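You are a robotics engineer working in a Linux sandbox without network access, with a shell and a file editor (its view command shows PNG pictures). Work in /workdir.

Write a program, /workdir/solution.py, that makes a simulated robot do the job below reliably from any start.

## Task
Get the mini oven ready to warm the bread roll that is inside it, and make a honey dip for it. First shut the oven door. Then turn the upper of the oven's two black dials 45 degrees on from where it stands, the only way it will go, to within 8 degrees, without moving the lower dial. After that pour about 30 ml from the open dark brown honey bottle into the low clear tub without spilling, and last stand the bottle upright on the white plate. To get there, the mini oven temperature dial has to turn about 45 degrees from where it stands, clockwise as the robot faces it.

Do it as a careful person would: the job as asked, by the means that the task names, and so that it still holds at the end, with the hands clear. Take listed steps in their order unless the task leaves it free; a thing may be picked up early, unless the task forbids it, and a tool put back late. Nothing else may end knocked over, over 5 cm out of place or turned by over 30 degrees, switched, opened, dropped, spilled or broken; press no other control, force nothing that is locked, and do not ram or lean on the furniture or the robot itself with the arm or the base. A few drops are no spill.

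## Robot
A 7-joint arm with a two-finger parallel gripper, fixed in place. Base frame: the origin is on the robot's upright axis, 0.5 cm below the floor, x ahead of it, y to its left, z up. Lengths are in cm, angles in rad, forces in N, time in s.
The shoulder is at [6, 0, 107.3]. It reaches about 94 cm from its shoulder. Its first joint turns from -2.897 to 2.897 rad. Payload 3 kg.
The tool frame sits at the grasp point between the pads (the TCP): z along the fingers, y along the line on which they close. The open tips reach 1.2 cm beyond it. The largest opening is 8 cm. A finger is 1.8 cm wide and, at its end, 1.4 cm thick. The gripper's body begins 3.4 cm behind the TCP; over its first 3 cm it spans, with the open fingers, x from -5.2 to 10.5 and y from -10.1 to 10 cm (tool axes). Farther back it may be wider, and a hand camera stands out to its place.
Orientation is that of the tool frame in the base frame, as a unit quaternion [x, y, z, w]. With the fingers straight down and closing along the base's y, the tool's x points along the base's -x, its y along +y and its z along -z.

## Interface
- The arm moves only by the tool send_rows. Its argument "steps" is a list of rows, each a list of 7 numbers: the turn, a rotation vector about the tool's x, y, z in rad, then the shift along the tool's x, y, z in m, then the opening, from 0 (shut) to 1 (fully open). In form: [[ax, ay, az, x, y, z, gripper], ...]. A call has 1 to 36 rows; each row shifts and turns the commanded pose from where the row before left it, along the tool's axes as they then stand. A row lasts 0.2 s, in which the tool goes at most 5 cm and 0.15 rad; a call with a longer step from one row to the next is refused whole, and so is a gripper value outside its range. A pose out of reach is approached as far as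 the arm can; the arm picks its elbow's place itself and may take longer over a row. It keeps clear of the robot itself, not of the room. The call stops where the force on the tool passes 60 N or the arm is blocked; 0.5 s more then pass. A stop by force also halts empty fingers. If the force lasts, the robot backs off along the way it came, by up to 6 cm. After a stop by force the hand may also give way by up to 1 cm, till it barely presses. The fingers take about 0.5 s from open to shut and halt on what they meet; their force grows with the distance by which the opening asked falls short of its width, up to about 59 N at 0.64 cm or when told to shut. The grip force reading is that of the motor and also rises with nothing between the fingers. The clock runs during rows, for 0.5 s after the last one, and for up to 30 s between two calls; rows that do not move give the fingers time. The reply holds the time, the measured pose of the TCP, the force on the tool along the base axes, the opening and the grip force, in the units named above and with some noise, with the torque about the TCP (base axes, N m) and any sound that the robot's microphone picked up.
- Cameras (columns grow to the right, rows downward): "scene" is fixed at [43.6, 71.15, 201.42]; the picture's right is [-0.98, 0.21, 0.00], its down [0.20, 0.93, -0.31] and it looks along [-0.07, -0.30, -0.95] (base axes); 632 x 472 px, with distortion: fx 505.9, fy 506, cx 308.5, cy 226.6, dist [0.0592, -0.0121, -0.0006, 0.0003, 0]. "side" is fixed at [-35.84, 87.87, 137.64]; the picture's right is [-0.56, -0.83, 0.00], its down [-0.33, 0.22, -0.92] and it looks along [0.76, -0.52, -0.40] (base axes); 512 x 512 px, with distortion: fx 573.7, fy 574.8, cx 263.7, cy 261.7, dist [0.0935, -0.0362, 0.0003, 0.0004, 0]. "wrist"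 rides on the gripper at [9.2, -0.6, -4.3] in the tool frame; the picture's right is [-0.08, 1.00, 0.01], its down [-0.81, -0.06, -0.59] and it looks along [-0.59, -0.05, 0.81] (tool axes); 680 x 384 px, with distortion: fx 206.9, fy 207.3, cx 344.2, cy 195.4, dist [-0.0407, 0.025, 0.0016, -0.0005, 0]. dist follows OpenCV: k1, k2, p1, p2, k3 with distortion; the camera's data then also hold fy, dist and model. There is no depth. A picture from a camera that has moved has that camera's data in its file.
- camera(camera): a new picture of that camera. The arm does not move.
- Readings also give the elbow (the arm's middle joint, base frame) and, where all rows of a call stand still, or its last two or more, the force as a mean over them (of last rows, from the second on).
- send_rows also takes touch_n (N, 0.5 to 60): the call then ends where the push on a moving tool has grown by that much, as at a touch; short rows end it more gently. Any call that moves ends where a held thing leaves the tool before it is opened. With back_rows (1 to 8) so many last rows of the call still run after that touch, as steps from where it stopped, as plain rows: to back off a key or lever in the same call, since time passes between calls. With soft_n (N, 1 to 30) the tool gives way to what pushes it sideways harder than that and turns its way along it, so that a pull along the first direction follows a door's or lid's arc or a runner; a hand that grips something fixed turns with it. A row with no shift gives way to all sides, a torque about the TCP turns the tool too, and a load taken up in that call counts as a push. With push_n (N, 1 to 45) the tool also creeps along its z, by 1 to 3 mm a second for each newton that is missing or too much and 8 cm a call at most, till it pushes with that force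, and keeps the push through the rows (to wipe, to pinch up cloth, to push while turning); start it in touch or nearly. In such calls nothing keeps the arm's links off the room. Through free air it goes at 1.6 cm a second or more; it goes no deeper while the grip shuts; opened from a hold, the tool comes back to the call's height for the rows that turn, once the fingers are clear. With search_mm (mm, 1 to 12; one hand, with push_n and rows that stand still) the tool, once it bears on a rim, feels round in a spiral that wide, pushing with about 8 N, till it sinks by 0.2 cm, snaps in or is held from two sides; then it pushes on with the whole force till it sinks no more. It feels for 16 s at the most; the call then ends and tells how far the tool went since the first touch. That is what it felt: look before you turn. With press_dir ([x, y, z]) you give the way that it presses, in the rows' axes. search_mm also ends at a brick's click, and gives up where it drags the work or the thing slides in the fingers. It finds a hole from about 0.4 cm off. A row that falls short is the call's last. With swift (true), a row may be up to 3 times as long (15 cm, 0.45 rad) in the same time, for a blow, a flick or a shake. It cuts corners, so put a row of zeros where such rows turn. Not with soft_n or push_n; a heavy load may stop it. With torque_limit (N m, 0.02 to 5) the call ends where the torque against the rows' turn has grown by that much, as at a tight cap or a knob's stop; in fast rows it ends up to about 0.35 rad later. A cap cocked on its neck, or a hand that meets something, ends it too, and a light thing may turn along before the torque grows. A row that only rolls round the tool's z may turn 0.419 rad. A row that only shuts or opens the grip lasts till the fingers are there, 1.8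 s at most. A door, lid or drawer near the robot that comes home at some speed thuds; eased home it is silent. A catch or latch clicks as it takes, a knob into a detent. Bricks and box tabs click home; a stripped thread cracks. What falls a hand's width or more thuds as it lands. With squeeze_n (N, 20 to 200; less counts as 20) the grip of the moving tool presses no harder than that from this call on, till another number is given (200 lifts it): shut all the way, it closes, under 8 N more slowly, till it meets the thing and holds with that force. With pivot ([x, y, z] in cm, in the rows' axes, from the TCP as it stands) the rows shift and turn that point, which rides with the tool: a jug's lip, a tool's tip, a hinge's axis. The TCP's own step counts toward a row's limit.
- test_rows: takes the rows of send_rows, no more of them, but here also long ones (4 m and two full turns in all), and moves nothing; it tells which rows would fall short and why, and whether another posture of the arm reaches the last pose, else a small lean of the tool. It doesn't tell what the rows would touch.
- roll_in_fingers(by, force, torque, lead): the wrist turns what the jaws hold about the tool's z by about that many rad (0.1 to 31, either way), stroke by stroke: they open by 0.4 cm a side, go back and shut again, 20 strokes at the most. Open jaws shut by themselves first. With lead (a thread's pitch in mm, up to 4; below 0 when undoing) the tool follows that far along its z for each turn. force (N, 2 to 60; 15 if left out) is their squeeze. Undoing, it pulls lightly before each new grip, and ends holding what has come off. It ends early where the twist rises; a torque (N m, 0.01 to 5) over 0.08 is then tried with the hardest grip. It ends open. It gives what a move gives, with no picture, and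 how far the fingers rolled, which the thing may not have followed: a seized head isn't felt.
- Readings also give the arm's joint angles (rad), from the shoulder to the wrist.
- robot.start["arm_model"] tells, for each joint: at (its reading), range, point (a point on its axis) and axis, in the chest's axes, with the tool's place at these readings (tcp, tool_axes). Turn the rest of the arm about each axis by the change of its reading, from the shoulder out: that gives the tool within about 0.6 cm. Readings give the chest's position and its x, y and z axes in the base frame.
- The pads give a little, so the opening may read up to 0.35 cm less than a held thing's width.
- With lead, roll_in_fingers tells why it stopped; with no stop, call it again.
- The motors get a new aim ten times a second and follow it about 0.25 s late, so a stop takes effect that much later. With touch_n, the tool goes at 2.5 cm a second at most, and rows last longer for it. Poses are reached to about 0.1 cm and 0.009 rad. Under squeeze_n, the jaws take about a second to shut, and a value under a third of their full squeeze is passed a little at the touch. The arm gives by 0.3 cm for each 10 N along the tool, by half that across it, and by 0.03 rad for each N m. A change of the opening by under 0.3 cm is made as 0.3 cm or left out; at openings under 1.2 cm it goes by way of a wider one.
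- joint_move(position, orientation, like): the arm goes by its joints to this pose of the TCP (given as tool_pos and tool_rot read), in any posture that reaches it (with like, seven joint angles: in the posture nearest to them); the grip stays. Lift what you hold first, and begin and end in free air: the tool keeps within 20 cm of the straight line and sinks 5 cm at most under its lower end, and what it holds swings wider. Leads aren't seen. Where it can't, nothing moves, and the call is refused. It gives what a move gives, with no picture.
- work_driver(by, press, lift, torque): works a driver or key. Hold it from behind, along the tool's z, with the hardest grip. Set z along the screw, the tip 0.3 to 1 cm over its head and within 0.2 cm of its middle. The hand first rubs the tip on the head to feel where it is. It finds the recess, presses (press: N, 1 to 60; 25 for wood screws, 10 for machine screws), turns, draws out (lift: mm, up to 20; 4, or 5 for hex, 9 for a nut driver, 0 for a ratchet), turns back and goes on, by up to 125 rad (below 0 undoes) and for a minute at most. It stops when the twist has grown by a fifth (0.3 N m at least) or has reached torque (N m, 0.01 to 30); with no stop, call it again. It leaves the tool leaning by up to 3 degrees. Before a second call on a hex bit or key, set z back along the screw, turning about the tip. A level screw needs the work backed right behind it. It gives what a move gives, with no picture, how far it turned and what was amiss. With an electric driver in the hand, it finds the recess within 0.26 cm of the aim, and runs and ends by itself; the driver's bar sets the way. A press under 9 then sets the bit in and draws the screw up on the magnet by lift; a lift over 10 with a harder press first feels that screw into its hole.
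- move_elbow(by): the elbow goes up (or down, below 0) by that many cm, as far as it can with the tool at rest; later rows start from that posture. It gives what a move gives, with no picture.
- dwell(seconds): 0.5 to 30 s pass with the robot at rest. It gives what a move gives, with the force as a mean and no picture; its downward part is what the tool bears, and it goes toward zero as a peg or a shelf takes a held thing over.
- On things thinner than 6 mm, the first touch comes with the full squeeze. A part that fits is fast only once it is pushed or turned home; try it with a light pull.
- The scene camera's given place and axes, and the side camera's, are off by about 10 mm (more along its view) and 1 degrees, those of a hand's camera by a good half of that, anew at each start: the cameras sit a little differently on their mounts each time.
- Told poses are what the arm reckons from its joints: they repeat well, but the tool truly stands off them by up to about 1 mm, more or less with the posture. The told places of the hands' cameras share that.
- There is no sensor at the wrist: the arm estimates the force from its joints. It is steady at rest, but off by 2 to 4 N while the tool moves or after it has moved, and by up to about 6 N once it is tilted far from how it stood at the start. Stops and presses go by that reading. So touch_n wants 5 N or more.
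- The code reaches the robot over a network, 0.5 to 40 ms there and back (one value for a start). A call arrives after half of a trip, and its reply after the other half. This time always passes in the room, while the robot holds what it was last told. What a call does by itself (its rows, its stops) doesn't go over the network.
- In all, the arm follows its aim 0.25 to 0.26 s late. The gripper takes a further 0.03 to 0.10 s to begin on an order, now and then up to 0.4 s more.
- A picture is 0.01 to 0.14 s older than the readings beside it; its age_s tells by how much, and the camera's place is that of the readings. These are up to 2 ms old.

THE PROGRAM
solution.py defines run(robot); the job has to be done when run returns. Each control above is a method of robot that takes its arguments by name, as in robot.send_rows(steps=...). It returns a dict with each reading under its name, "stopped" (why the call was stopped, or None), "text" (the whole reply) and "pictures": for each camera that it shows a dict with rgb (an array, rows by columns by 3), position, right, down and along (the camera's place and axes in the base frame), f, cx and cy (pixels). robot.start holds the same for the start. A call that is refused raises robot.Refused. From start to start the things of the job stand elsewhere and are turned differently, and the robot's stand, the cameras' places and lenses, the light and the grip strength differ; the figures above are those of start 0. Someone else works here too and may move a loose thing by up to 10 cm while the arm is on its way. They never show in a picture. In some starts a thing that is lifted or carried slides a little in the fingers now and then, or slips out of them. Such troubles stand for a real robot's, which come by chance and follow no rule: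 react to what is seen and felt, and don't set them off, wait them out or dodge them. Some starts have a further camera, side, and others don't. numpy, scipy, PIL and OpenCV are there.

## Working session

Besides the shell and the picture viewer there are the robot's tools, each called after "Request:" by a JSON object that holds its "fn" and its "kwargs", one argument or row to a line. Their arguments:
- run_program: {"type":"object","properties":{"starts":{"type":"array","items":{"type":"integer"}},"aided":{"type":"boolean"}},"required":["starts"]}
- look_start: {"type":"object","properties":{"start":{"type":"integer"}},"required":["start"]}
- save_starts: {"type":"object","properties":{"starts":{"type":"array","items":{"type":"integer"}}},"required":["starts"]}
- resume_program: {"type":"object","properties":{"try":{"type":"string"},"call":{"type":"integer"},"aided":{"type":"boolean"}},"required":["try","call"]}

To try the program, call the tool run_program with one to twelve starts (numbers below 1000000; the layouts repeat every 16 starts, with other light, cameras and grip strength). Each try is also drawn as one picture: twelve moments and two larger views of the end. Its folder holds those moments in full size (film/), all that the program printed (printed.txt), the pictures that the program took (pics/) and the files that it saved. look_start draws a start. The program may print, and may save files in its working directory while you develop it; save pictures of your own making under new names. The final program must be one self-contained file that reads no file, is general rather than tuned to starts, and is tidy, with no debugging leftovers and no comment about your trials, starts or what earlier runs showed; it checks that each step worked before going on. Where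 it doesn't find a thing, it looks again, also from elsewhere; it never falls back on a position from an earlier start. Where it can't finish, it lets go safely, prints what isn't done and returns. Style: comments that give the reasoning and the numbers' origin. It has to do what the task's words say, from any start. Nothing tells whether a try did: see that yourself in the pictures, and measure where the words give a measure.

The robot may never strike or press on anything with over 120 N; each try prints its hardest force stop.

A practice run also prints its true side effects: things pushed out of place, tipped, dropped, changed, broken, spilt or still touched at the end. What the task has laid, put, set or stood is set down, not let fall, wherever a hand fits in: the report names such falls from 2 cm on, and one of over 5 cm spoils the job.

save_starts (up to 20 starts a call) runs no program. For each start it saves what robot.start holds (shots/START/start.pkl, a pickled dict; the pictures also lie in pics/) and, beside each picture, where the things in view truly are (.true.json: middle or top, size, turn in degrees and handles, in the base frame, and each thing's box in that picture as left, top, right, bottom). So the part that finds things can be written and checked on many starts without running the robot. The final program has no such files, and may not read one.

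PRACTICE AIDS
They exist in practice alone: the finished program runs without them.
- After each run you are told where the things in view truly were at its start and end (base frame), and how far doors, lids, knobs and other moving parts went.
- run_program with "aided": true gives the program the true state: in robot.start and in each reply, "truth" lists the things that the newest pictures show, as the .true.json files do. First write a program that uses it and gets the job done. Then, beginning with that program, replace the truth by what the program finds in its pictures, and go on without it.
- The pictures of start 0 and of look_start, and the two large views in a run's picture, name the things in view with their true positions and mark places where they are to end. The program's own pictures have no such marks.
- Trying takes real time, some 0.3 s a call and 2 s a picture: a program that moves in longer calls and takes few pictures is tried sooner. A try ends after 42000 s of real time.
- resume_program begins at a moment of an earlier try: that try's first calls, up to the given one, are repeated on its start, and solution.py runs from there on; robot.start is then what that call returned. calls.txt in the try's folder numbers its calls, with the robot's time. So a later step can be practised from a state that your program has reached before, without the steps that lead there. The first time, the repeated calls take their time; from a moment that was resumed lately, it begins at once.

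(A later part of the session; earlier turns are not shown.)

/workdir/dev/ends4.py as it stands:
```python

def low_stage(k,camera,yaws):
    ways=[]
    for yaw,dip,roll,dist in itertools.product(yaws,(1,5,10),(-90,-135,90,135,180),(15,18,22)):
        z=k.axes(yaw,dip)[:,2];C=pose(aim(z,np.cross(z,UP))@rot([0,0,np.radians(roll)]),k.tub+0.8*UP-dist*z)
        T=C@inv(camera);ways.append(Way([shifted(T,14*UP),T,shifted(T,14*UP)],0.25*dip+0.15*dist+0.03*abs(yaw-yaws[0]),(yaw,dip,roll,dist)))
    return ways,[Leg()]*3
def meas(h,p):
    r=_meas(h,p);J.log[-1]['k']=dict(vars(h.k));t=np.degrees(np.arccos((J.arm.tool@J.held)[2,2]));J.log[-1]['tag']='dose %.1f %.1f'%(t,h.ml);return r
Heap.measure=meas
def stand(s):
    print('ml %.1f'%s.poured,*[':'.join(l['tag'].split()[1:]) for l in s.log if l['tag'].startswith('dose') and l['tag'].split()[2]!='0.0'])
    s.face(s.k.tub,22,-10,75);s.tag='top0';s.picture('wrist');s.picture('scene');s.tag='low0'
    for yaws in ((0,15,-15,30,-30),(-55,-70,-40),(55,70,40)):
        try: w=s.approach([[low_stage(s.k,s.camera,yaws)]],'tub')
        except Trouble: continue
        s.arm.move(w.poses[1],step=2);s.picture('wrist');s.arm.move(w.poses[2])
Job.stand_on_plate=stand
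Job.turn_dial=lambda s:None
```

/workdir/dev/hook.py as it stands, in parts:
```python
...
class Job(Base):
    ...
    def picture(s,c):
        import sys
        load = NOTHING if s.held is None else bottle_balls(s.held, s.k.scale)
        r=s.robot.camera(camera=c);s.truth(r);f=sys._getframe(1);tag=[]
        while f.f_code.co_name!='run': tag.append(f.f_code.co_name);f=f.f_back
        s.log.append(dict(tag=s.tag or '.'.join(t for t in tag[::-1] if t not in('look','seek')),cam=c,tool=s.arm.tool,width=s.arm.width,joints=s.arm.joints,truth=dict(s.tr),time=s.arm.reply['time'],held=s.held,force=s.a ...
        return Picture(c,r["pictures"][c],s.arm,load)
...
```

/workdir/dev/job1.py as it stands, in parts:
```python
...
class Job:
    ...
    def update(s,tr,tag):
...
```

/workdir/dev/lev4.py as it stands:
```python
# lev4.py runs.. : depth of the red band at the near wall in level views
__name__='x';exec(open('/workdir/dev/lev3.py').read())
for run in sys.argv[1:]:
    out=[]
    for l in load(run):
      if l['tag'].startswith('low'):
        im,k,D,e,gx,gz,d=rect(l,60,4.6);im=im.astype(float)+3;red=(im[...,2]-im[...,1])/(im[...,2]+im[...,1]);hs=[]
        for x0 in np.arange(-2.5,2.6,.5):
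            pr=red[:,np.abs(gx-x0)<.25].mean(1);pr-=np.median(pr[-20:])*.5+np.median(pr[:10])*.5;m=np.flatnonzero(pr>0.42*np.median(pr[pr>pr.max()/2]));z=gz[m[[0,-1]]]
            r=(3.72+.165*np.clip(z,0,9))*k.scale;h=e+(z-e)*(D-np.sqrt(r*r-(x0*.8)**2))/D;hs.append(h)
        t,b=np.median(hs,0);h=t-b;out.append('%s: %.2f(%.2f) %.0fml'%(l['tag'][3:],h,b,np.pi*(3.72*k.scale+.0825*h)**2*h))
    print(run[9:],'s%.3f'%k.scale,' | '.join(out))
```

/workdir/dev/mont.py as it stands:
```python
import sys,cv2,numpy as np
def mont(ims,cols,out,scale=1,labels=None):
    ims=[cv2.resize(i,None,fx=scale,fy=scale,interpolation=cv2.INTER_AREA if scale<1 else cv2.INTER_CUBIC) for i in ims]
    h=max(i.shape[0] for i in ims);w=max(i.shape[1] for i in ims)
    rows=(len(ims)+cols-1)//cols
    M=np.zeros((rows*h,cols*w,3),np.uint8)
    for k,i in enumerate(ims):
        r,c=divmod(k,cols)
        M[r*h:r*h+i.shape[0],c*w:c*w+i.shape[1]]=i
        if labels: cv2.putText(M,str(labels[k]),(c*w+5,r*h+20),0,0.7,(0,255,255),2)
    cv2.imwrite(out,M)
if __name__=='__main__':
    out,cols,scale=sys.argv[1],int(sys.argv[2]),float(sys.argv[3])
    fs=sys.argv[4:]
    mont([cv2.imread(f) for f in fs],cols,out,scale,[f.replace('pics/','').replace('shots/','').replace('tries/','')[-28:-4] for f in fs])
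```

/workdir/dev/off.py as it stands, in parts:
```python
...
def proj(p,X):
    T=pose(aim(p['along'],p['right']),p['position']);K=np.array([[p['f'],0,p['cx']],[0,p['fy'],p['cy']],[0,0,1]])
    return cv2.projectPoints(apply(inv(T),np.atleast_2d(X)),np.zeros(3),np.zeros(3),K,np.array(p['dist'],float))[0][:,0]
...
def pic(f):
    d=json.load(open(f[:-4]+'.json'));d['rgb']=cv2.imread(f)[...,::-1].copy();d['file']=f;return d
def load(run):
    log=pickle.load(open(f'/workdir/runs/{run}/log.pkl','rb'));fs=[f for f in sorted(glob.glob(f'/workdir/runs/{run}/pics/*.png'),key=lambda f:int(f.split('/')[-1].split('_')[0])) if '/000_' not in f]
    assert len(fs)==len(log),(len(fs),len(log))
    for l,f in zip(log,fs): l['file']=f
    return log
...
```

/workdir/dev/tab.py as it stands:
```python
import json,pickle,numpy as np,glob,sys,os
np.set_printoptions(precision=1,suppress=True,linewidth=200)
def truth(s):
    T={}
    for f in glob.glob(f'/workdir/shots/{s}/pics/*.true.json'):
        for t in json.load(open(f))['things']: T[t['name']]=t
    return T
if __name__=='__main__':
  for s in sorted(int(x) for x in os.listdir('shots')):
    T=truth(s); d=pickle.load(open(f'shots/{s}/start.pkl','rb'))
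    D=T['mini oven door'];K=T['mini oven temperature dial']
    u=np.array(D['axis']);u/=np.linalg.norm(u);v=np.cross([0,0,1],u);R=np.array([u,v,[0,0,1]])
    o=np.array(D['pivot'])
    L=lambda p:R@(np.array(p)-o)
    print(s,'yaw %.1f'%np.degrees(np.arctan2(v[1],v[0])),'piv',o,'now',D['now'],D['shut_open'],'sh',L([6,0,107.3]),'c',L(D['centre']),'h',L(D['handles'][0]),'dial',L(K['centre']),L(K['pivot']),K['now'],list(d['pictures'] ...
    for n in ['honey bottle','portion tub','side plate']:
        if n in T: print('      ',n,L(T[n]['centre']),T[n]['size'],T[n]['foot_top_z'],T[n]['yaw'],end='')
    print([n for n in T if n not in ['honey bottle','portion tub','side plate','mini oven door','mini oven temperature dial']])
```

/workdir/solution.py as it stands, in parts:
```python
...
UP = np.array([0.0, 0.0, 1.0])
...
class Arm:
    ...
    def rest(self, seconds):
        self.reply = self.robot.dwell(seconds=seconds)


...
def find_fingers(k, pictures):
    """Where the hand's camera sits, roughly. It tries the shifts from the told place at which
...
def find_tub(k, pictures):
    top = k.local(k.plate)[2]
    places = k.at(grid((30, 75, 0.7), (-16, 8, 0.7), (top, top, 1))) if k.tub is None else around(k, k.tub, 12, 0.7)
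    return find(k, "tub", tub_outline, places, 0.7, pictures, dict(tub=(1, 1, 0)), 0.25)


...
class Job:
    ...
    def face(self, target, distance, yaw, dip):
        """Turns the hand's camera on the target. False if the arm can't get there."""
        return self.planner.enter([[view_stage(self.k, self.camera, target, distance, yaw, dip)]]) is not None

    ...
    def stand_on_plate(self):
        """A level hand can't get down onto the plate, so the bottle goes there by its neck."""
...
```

```bash
cd /workdir
python3 - <<'E'
exec(open('/workdir/dev/off.py').read())
import re
ims=[];names=[]
for n,c in ((504,(52.5,40.5,88.5)),(505,(56.0,25.2,90.4))):
    L=[l.split() for l in open(f'runs/033_start{n}/calls.txt') if l[0].isdigit()]
    s=''.join({'camera':'c','joint_move':'J','send_rows':'r','dwell':'d'}.get(l[3],'?') for l in L)
    for m in re.finditer('rrrrrcrr',s):
        i=int(L[m.start()+5][0]);p=pic(f'runs/033_start{n}/pics/{i:03d}_scene.png');x,y=proj(p,np.array(c)+12*UP)[0].round().astype(int)
        ims.append(cv2.resize(p['rgb'][max(y-90,0):y+90,x-90:x+90,::-1],(360,360),interpolation=cv2.INTER_CUBIC));names.append(f'{n} call {i}')
mont(ims,4,'viz/a.png',1,names)
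L=[l.split() for l in open(f'runs/033_start509/calls.txt') if l[0].isdigit()]
print(' | '.join(f'{l[0]} {l[1]} {l[3][:4]}' for l in L[66:98]))
E
python3 - <<'E'
s=open('dev/mklev.py').read()
i=s.index("LOW='''")
s=s[:i]+'''src=''.join(open(f).read() for f in sorted(glob.glob('src/*.py'))+['dev/hook.py','dev/ends4.py'])+f\'\'\'
import base64,zlib,json
def base_run(robot):
    _,st,k=json.loads(zlib.decompress(base64.b64decode("{blob}")))[0]
    robot.start.update(st);s=Job(robot);s.arm.rest(0.5)
    vars(s.k).update({{a:np.array(b) if isinstance(b,list) else b for a,b in k.items()}});k=s.k;s.poured=0
    ps=[s.picture('wrist')]
    for v in ((30,-10,55),(26,-35,50),(22,-10,75)):
        s.face(k.tub,*v);ps.append(s.picture('wrist'))
    print(find_fingers(k,ps),find_tub(k,ps),k.tub);s.stand_on_plate()
\'\'\'
open('solution.py','w').write(src)
'''
open('dev/mklev2.py','w').write(s)
E
python3 dev/mklev2.py 033_start500:47.1,30.1,90.0 && python3 -c "import ast;ast.parse(open('/workdir/solution.py').read())"; tail -2 runs/033_start500/calls.txt
```

```text
176 274.1 s camera
177 274.1 s cameraTraceback (most recent call last):
  File "<stdin>", line 8, in <module>
  File "<string>", line 23, in pic
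FileNotFoundError: [Errno 2] No such file or directory: 'runs/033_start504/pics/124_scene.json'
```

View /workdir/viz/a.png

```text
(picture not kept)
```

```bash
cd /workdir && ls runs/033_start504/pics | grep png | sed -n '28,52p' | tr '\n' ' '; python3 - <<'E'
exec(open('/workdir/dev/off.py').read())
import re
ims=[];names=[]
for n,c in ((504,(52.5,40.5,88.5)),(505,(56.0,25.2,90.4))):
    L=[l.split() for l in open(f'runs/033_start{n}/calls.txt') if l[0].isdigit()]
    s=''.join({'camera':'c','joint_move':'J','send_rows':'r','dwell':'d'}.get(l[3],'?') for l in L)
    fs=[f for f in sorted(glob.glob(f'runs/033_start{n}/pics/*.png')) if '/000_' not in f]
    for m in re.finditer('rrrrrcrr',s):
        f=fs[s[:m.start()].count('c')];p=pic(f);x,y=proj(p,np.array(c)+12*UP)[0].round().astype(int)
        ims.append(cv2.resize(p['rgb'][max(y-90,0):y+90,x-90:x+90,::-1],(360,360),interpolation=cv2.INTER_CUBIC));names.append(f'{n} {f[-13:-4]}')
mont(ims,4,'viz/a.png',1,names)
L=[l.split() for l in open(f'runs/033_start509/calls.txt') if l[0].isdigit()]
print(' | '.join(f'{l[0]} {l[1]} {l[3][:4]}' for l in L[66:98]))
E
```

```text
081_scene.png 084_wrist.png 085_scene.png 094_scene.png 107_wrist.png 108_scene.png 110_wrist.png 111_scene.png 113_wrist.png 114_scene.png 117_wrist.png 118_scene.png 130_wrist.png 131_scene.png 133_wrist.png 134_scene.png 137_wrist.png 138_scene.png 146_scene.png 150_scene.png 154_scene.png 158_scene.png 162_scene.png 166_scene.png 170_scene.png 67 121.9 send | 68 123.2 send | 69 123.3 came | 70 123.3 came | 71 126.7 send | 72 128.2 send | 73 129.3 send | 74 132.5 send | 75 134.0 send | 76 136.8 send | 77 138.8 join | 78 138.8 came | 79 138.8 came | 80 141.3 join | 81 141.3 came | 82 141.3 came | 83 150.6 join | 84 150.6 came | 85 150.6 came | 86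 152.7 send | 87 154.2 send | 88 154.2 came | 89 154.2 came | 90 157.5 send | 91 160.6 send | 92 161.7 send | 93 163.7 send | 94 165.2 send | 95 168.2 send | 96 168.2 came | 97 168.2 came | 98 176.7 join
```

View /workdir/viz/a.png

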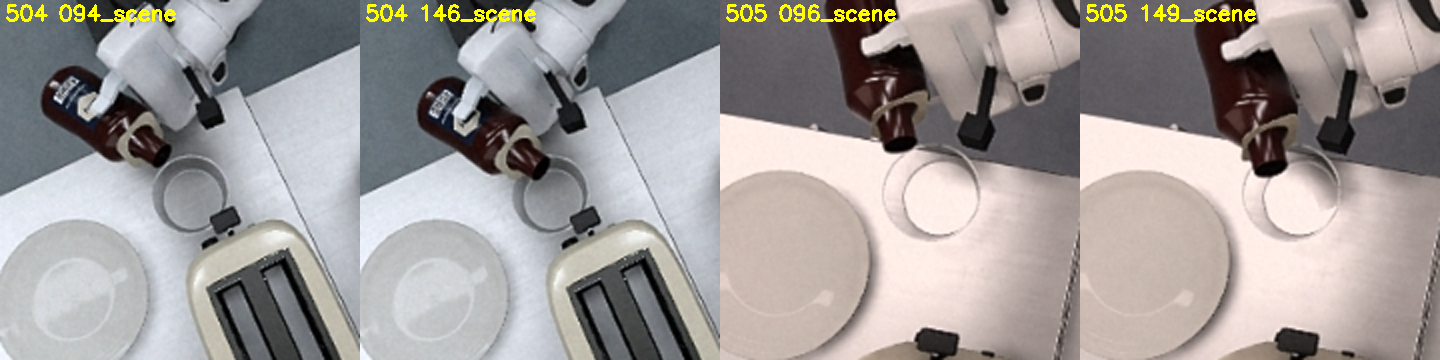

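Request:
{"fn": "resume_program", "kwargs": {
  "try": "033_start500",
  "call": 177
}}

```text
start 500: the program ran to its end; ended at 315 s after 23 calls; force stops 0; side effects: none; picture: runs/034_start500/film.png
truly, at the start (base frame, cm): mini oven door middle [8.8, 62.2, 92.6], turned to 88.0 degrees (shut 0.0, open 88.0); mini oven temperature dial middle [32.6, 56.4, 109.2], turned to -0.0 degrees (shut 0.0, open 270.0); honey bottle middle [31.6, 44.3, 98.8], turned 92.0 degrees; portion tub middle [47.1, 30.1, 90.0], turned 115.0 degrees; side plate middle [68.7, 25.9, 88.0], turned 137.0 degrees; mini oven timer dial middle [32.6, 56.4, 99.3], turned to -0.0 degrees (shut 0.0, open 270.0)
truly, at the end (base frame, cm): mini oven door middle [16.6, 71.5, 104.3], turned to -0.0 degrees (shut 0.0, open 88.0); mini oven temperature dial middle [32.6, 56.4, 109.2], turned to 44.8 degrees (shut 0.0, open 270.0); honey bottle middle [68.7, 25.8, 96.4], turned 56.0 degrees; portion tub middle [47.1, 30.1, 90.0], turned 115.0 degrees; side plate middle [68.8, 26.0, 88.0], turned 137.0 degrees; toaster browning dial middle [56.0, 40.6, 90.9], turned to 100.0 degrees (shut 0.0, open 250.0); toaster cancel button middle [51.8, 44.5, 90.9], slid to -0.0 (shut 0.0, open 0.2); toaster lever middle [61.1, 51.2, 100.0], slid to -0.0 (shut 0.0, open 7.8); toaster middle [63.1, 53.7, 96.7], turned -40.0 degrees; mini oven timer dial middle [32.6, 56.4, 99.3], turned to -0.0 degrees (shut 0.0, open 270.0); kitchen timer dial middle [83.1, 37.6, 92.1], turned to 0.0 degrees (shut 0.0, open 355.0); kitchen timer middle [83.1, 37.6, 88.8], turned -46.0 degrees; slice of bread middle [87.5, 11.1, 88.2]; jar lid middle [83.3, 49.3, 101.7], turned 41.0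 degrees; side plate middle [87.5, 11.1, 88.0], turned 140.0 degrees
truly, parts that move: mini oven door turns from 0 (shut) to 88 (open) degrees: 88 at the start, -0 to 88 on the way, -0 at the end; mini oven temperature dial turns from 0 (shut) to 270 (open) degrees: -0 at the start, -0 to 44.8 on the way, 44.8 at the end; mini oven timer dial turns from 0 (shut) to 270 (open) degrees: -0 at the start, -0 to -0 on the way, -0 at the end; toaster browning dial turns from 0 (shut) to 250 (open) degrees: 100 at the start, 100 to 100 on the way, 100 at the end; toaster cancel button slides from 0 (shut) to 2 (open) mm: -0 at the start, -0 to -0 on the way, -0 at the end; toaster lever slides from 0 (shut) to 78 (open) mm: -0 at the start, -0 to -0 on the way, -0 at the end; kitchen timer dial turns from 0 (shut) to 355 (open) degrees: 0 at the start, 0 to 0 on the way, 0 at the end; left base unit door turns from 0 (shut) to 108 (open) degrees: 0 at the start, 0 to 0 on the way, 0 at the end
True True [46.94 30.36 87.  ]
ml 0.0
```

```bash
cd /workdir && cp dev/final_033.py solution.py && cmp solution.py runs/033_start500/solution.py && echo restored; ls runs/034_start500/pics | grep png | tr '\n' ' '; python3 dev/lev4.py 034_start500; python3 dev/lev5.py 034_start500 2>/dev/null; cp viz/b.png viz/c.png; python3 dev/lev3.py low 034_start500; python3 -c "
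import cv2,numpy as np
a,b=cv2.imread('viz/c.png'),cv2.imread('viz/b.png');o=np.zeros((a.shape[0]+b.shape[0],max(a.shape[1],b.shape[1]),3),np.uint8);o[:a.shape[0],:a.shape[1]]=a;o[a.shape[0]:,:b.shape[1]]=b;cv2.imwrite('viz/b.png',o)"
```

```text
restored
208_scene.png 210_wrist.png 212_wrist.png 214_wrist.png 216_wrist.png 218_wrist.png 219_scene.png 222_wrist.png 227_wrist.png 231_wrist.png Traceback (most recent call last):
  File "/workdir/dev/lev4.py", line 5, in <module>
    for l in load(run):
             ~~~~^^^^^
  File "<string>", line 26, in load
AssertionError: (10, 9)
Traceback (most recent call last):
  File "/workdir/dev/lev3.py", line 20, in <module>
    for l in load(run):
             ~~~~^^^^^
  File "<string>", line 26, in load
AssertionError: (10, 9)
```

View /workdir/viz/b.png

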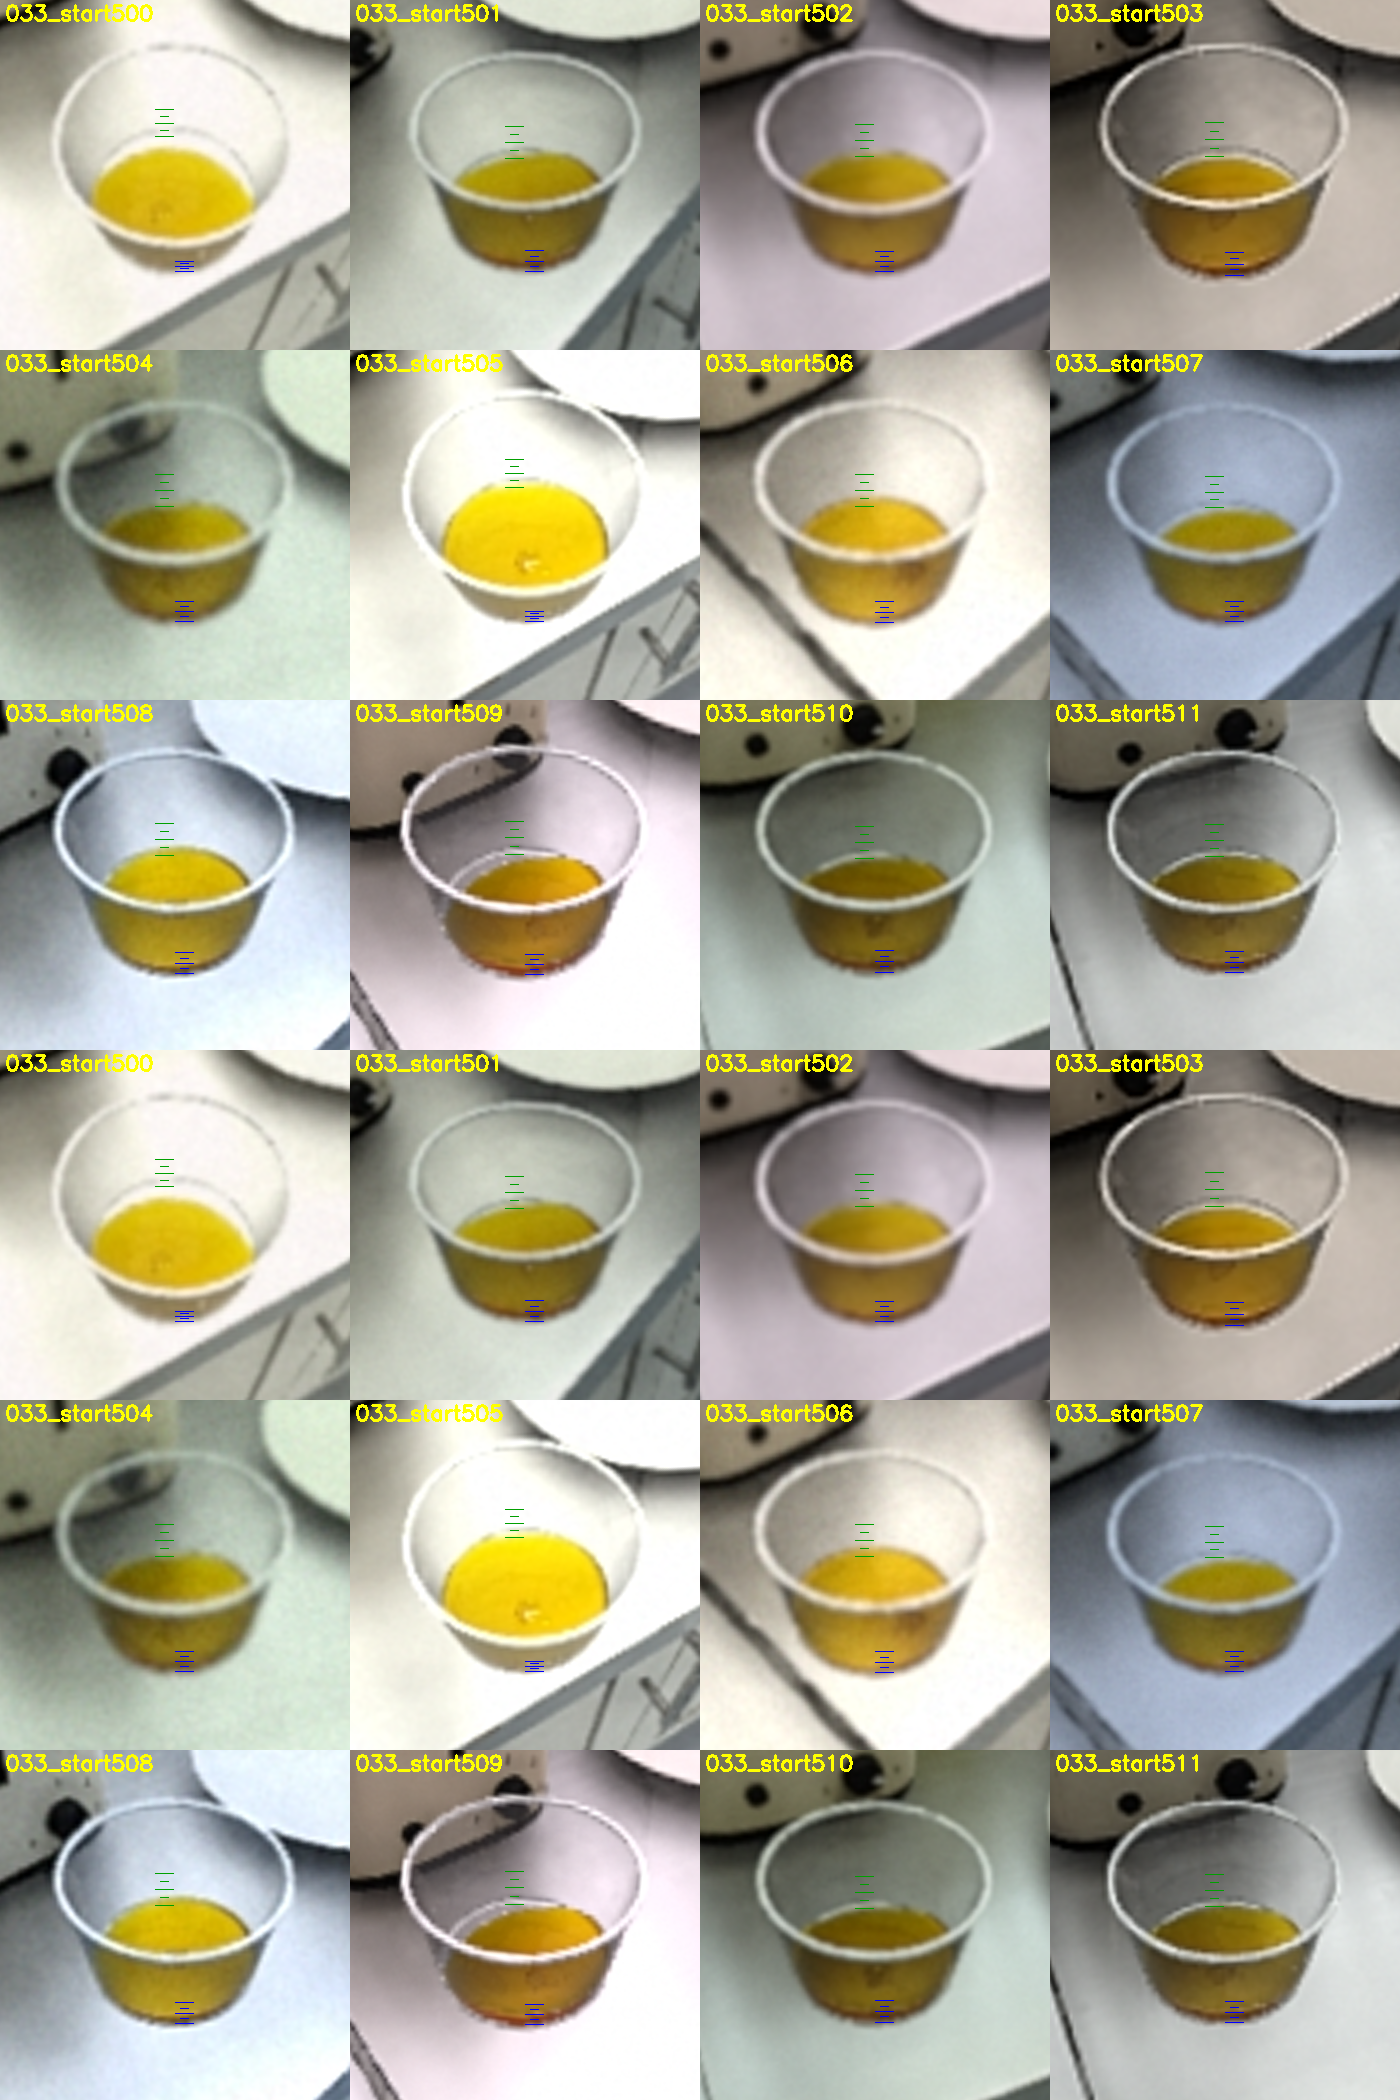

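```bash
cd /workdir && sed -i 's/^    assert len(fs)==len(log),(len(fs),len(log))/    assert len(fs)-len(log) in (0,1),(len(fs),len(log));fs=fs[-len(log):]/' dev/off.py && python3 dev/lev4.py 034_start500 && python3 dev/lev5.py 034_start500 2>&1 | tail -1 && cp viz/b.png viz/c.png && python3 dev/lev3.py low 034_start500 && python3 -c "
import cv2,numpy as np
a,b=cv2.imread('viz/c.png'),cv2.imread('viz/b.png');o=np.zeros((a.shape[0]+b.shape[0],max(a.shape[1],b.shape[1]),3),np.uint8);o[:a.shape[0],:a.shape[1]]=a;o[a.shape[0]:,:b.shape[1]]=b;cv2.imwrite('viz/d500.png',o);print(o.shape)"
```

```text
500 s1.000 0: 0.79(0.12) 35ml | 0: 0.86(0.14) 39ml | 0: 0.47(0.31) 21ml
034_start500 V=24.8 [-2.75 -0.59  5.66  0.72  0.44  0.2   0.17  0.31]
(232, 1472, 3)
```

View /workdir/viz/d500.png

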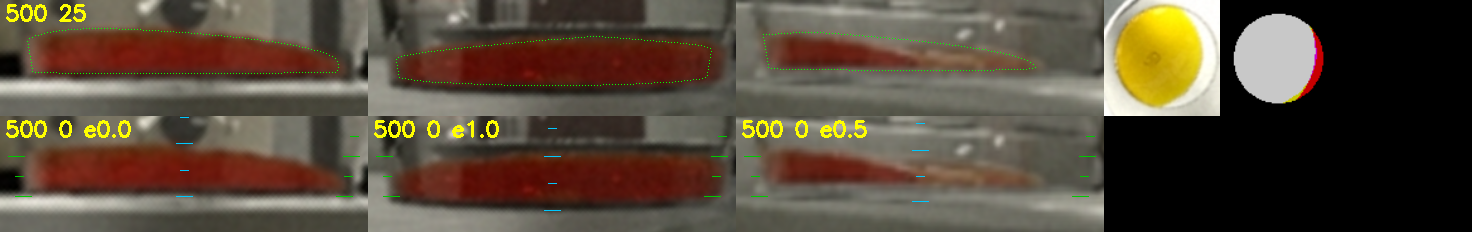

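```bash
cd /workdir && for i in $(seq 500 511); do cmp solution.py runs/033_start$i/solution.py || echo DIFF $i; done; echo compared; python3 -c "import ast;ast.parse(open('solution.py').read());print('parses')"; wc -l solution.py; awk 'length>120' solution.py | wc -l; grep -n -i "open(\|truth\|pickle\|print(\|todo\|debug\|imwrite" solution.py
```

```text
compared
parses
1556 solution.py
0
1554:            print(f"Stopped: {trouble}. Not done: {', '.join(name for name, _ in steps[done:])}.")
1556:    print(f"Done, with about {job.poured:.0f} ml of honey in the tub.")
```

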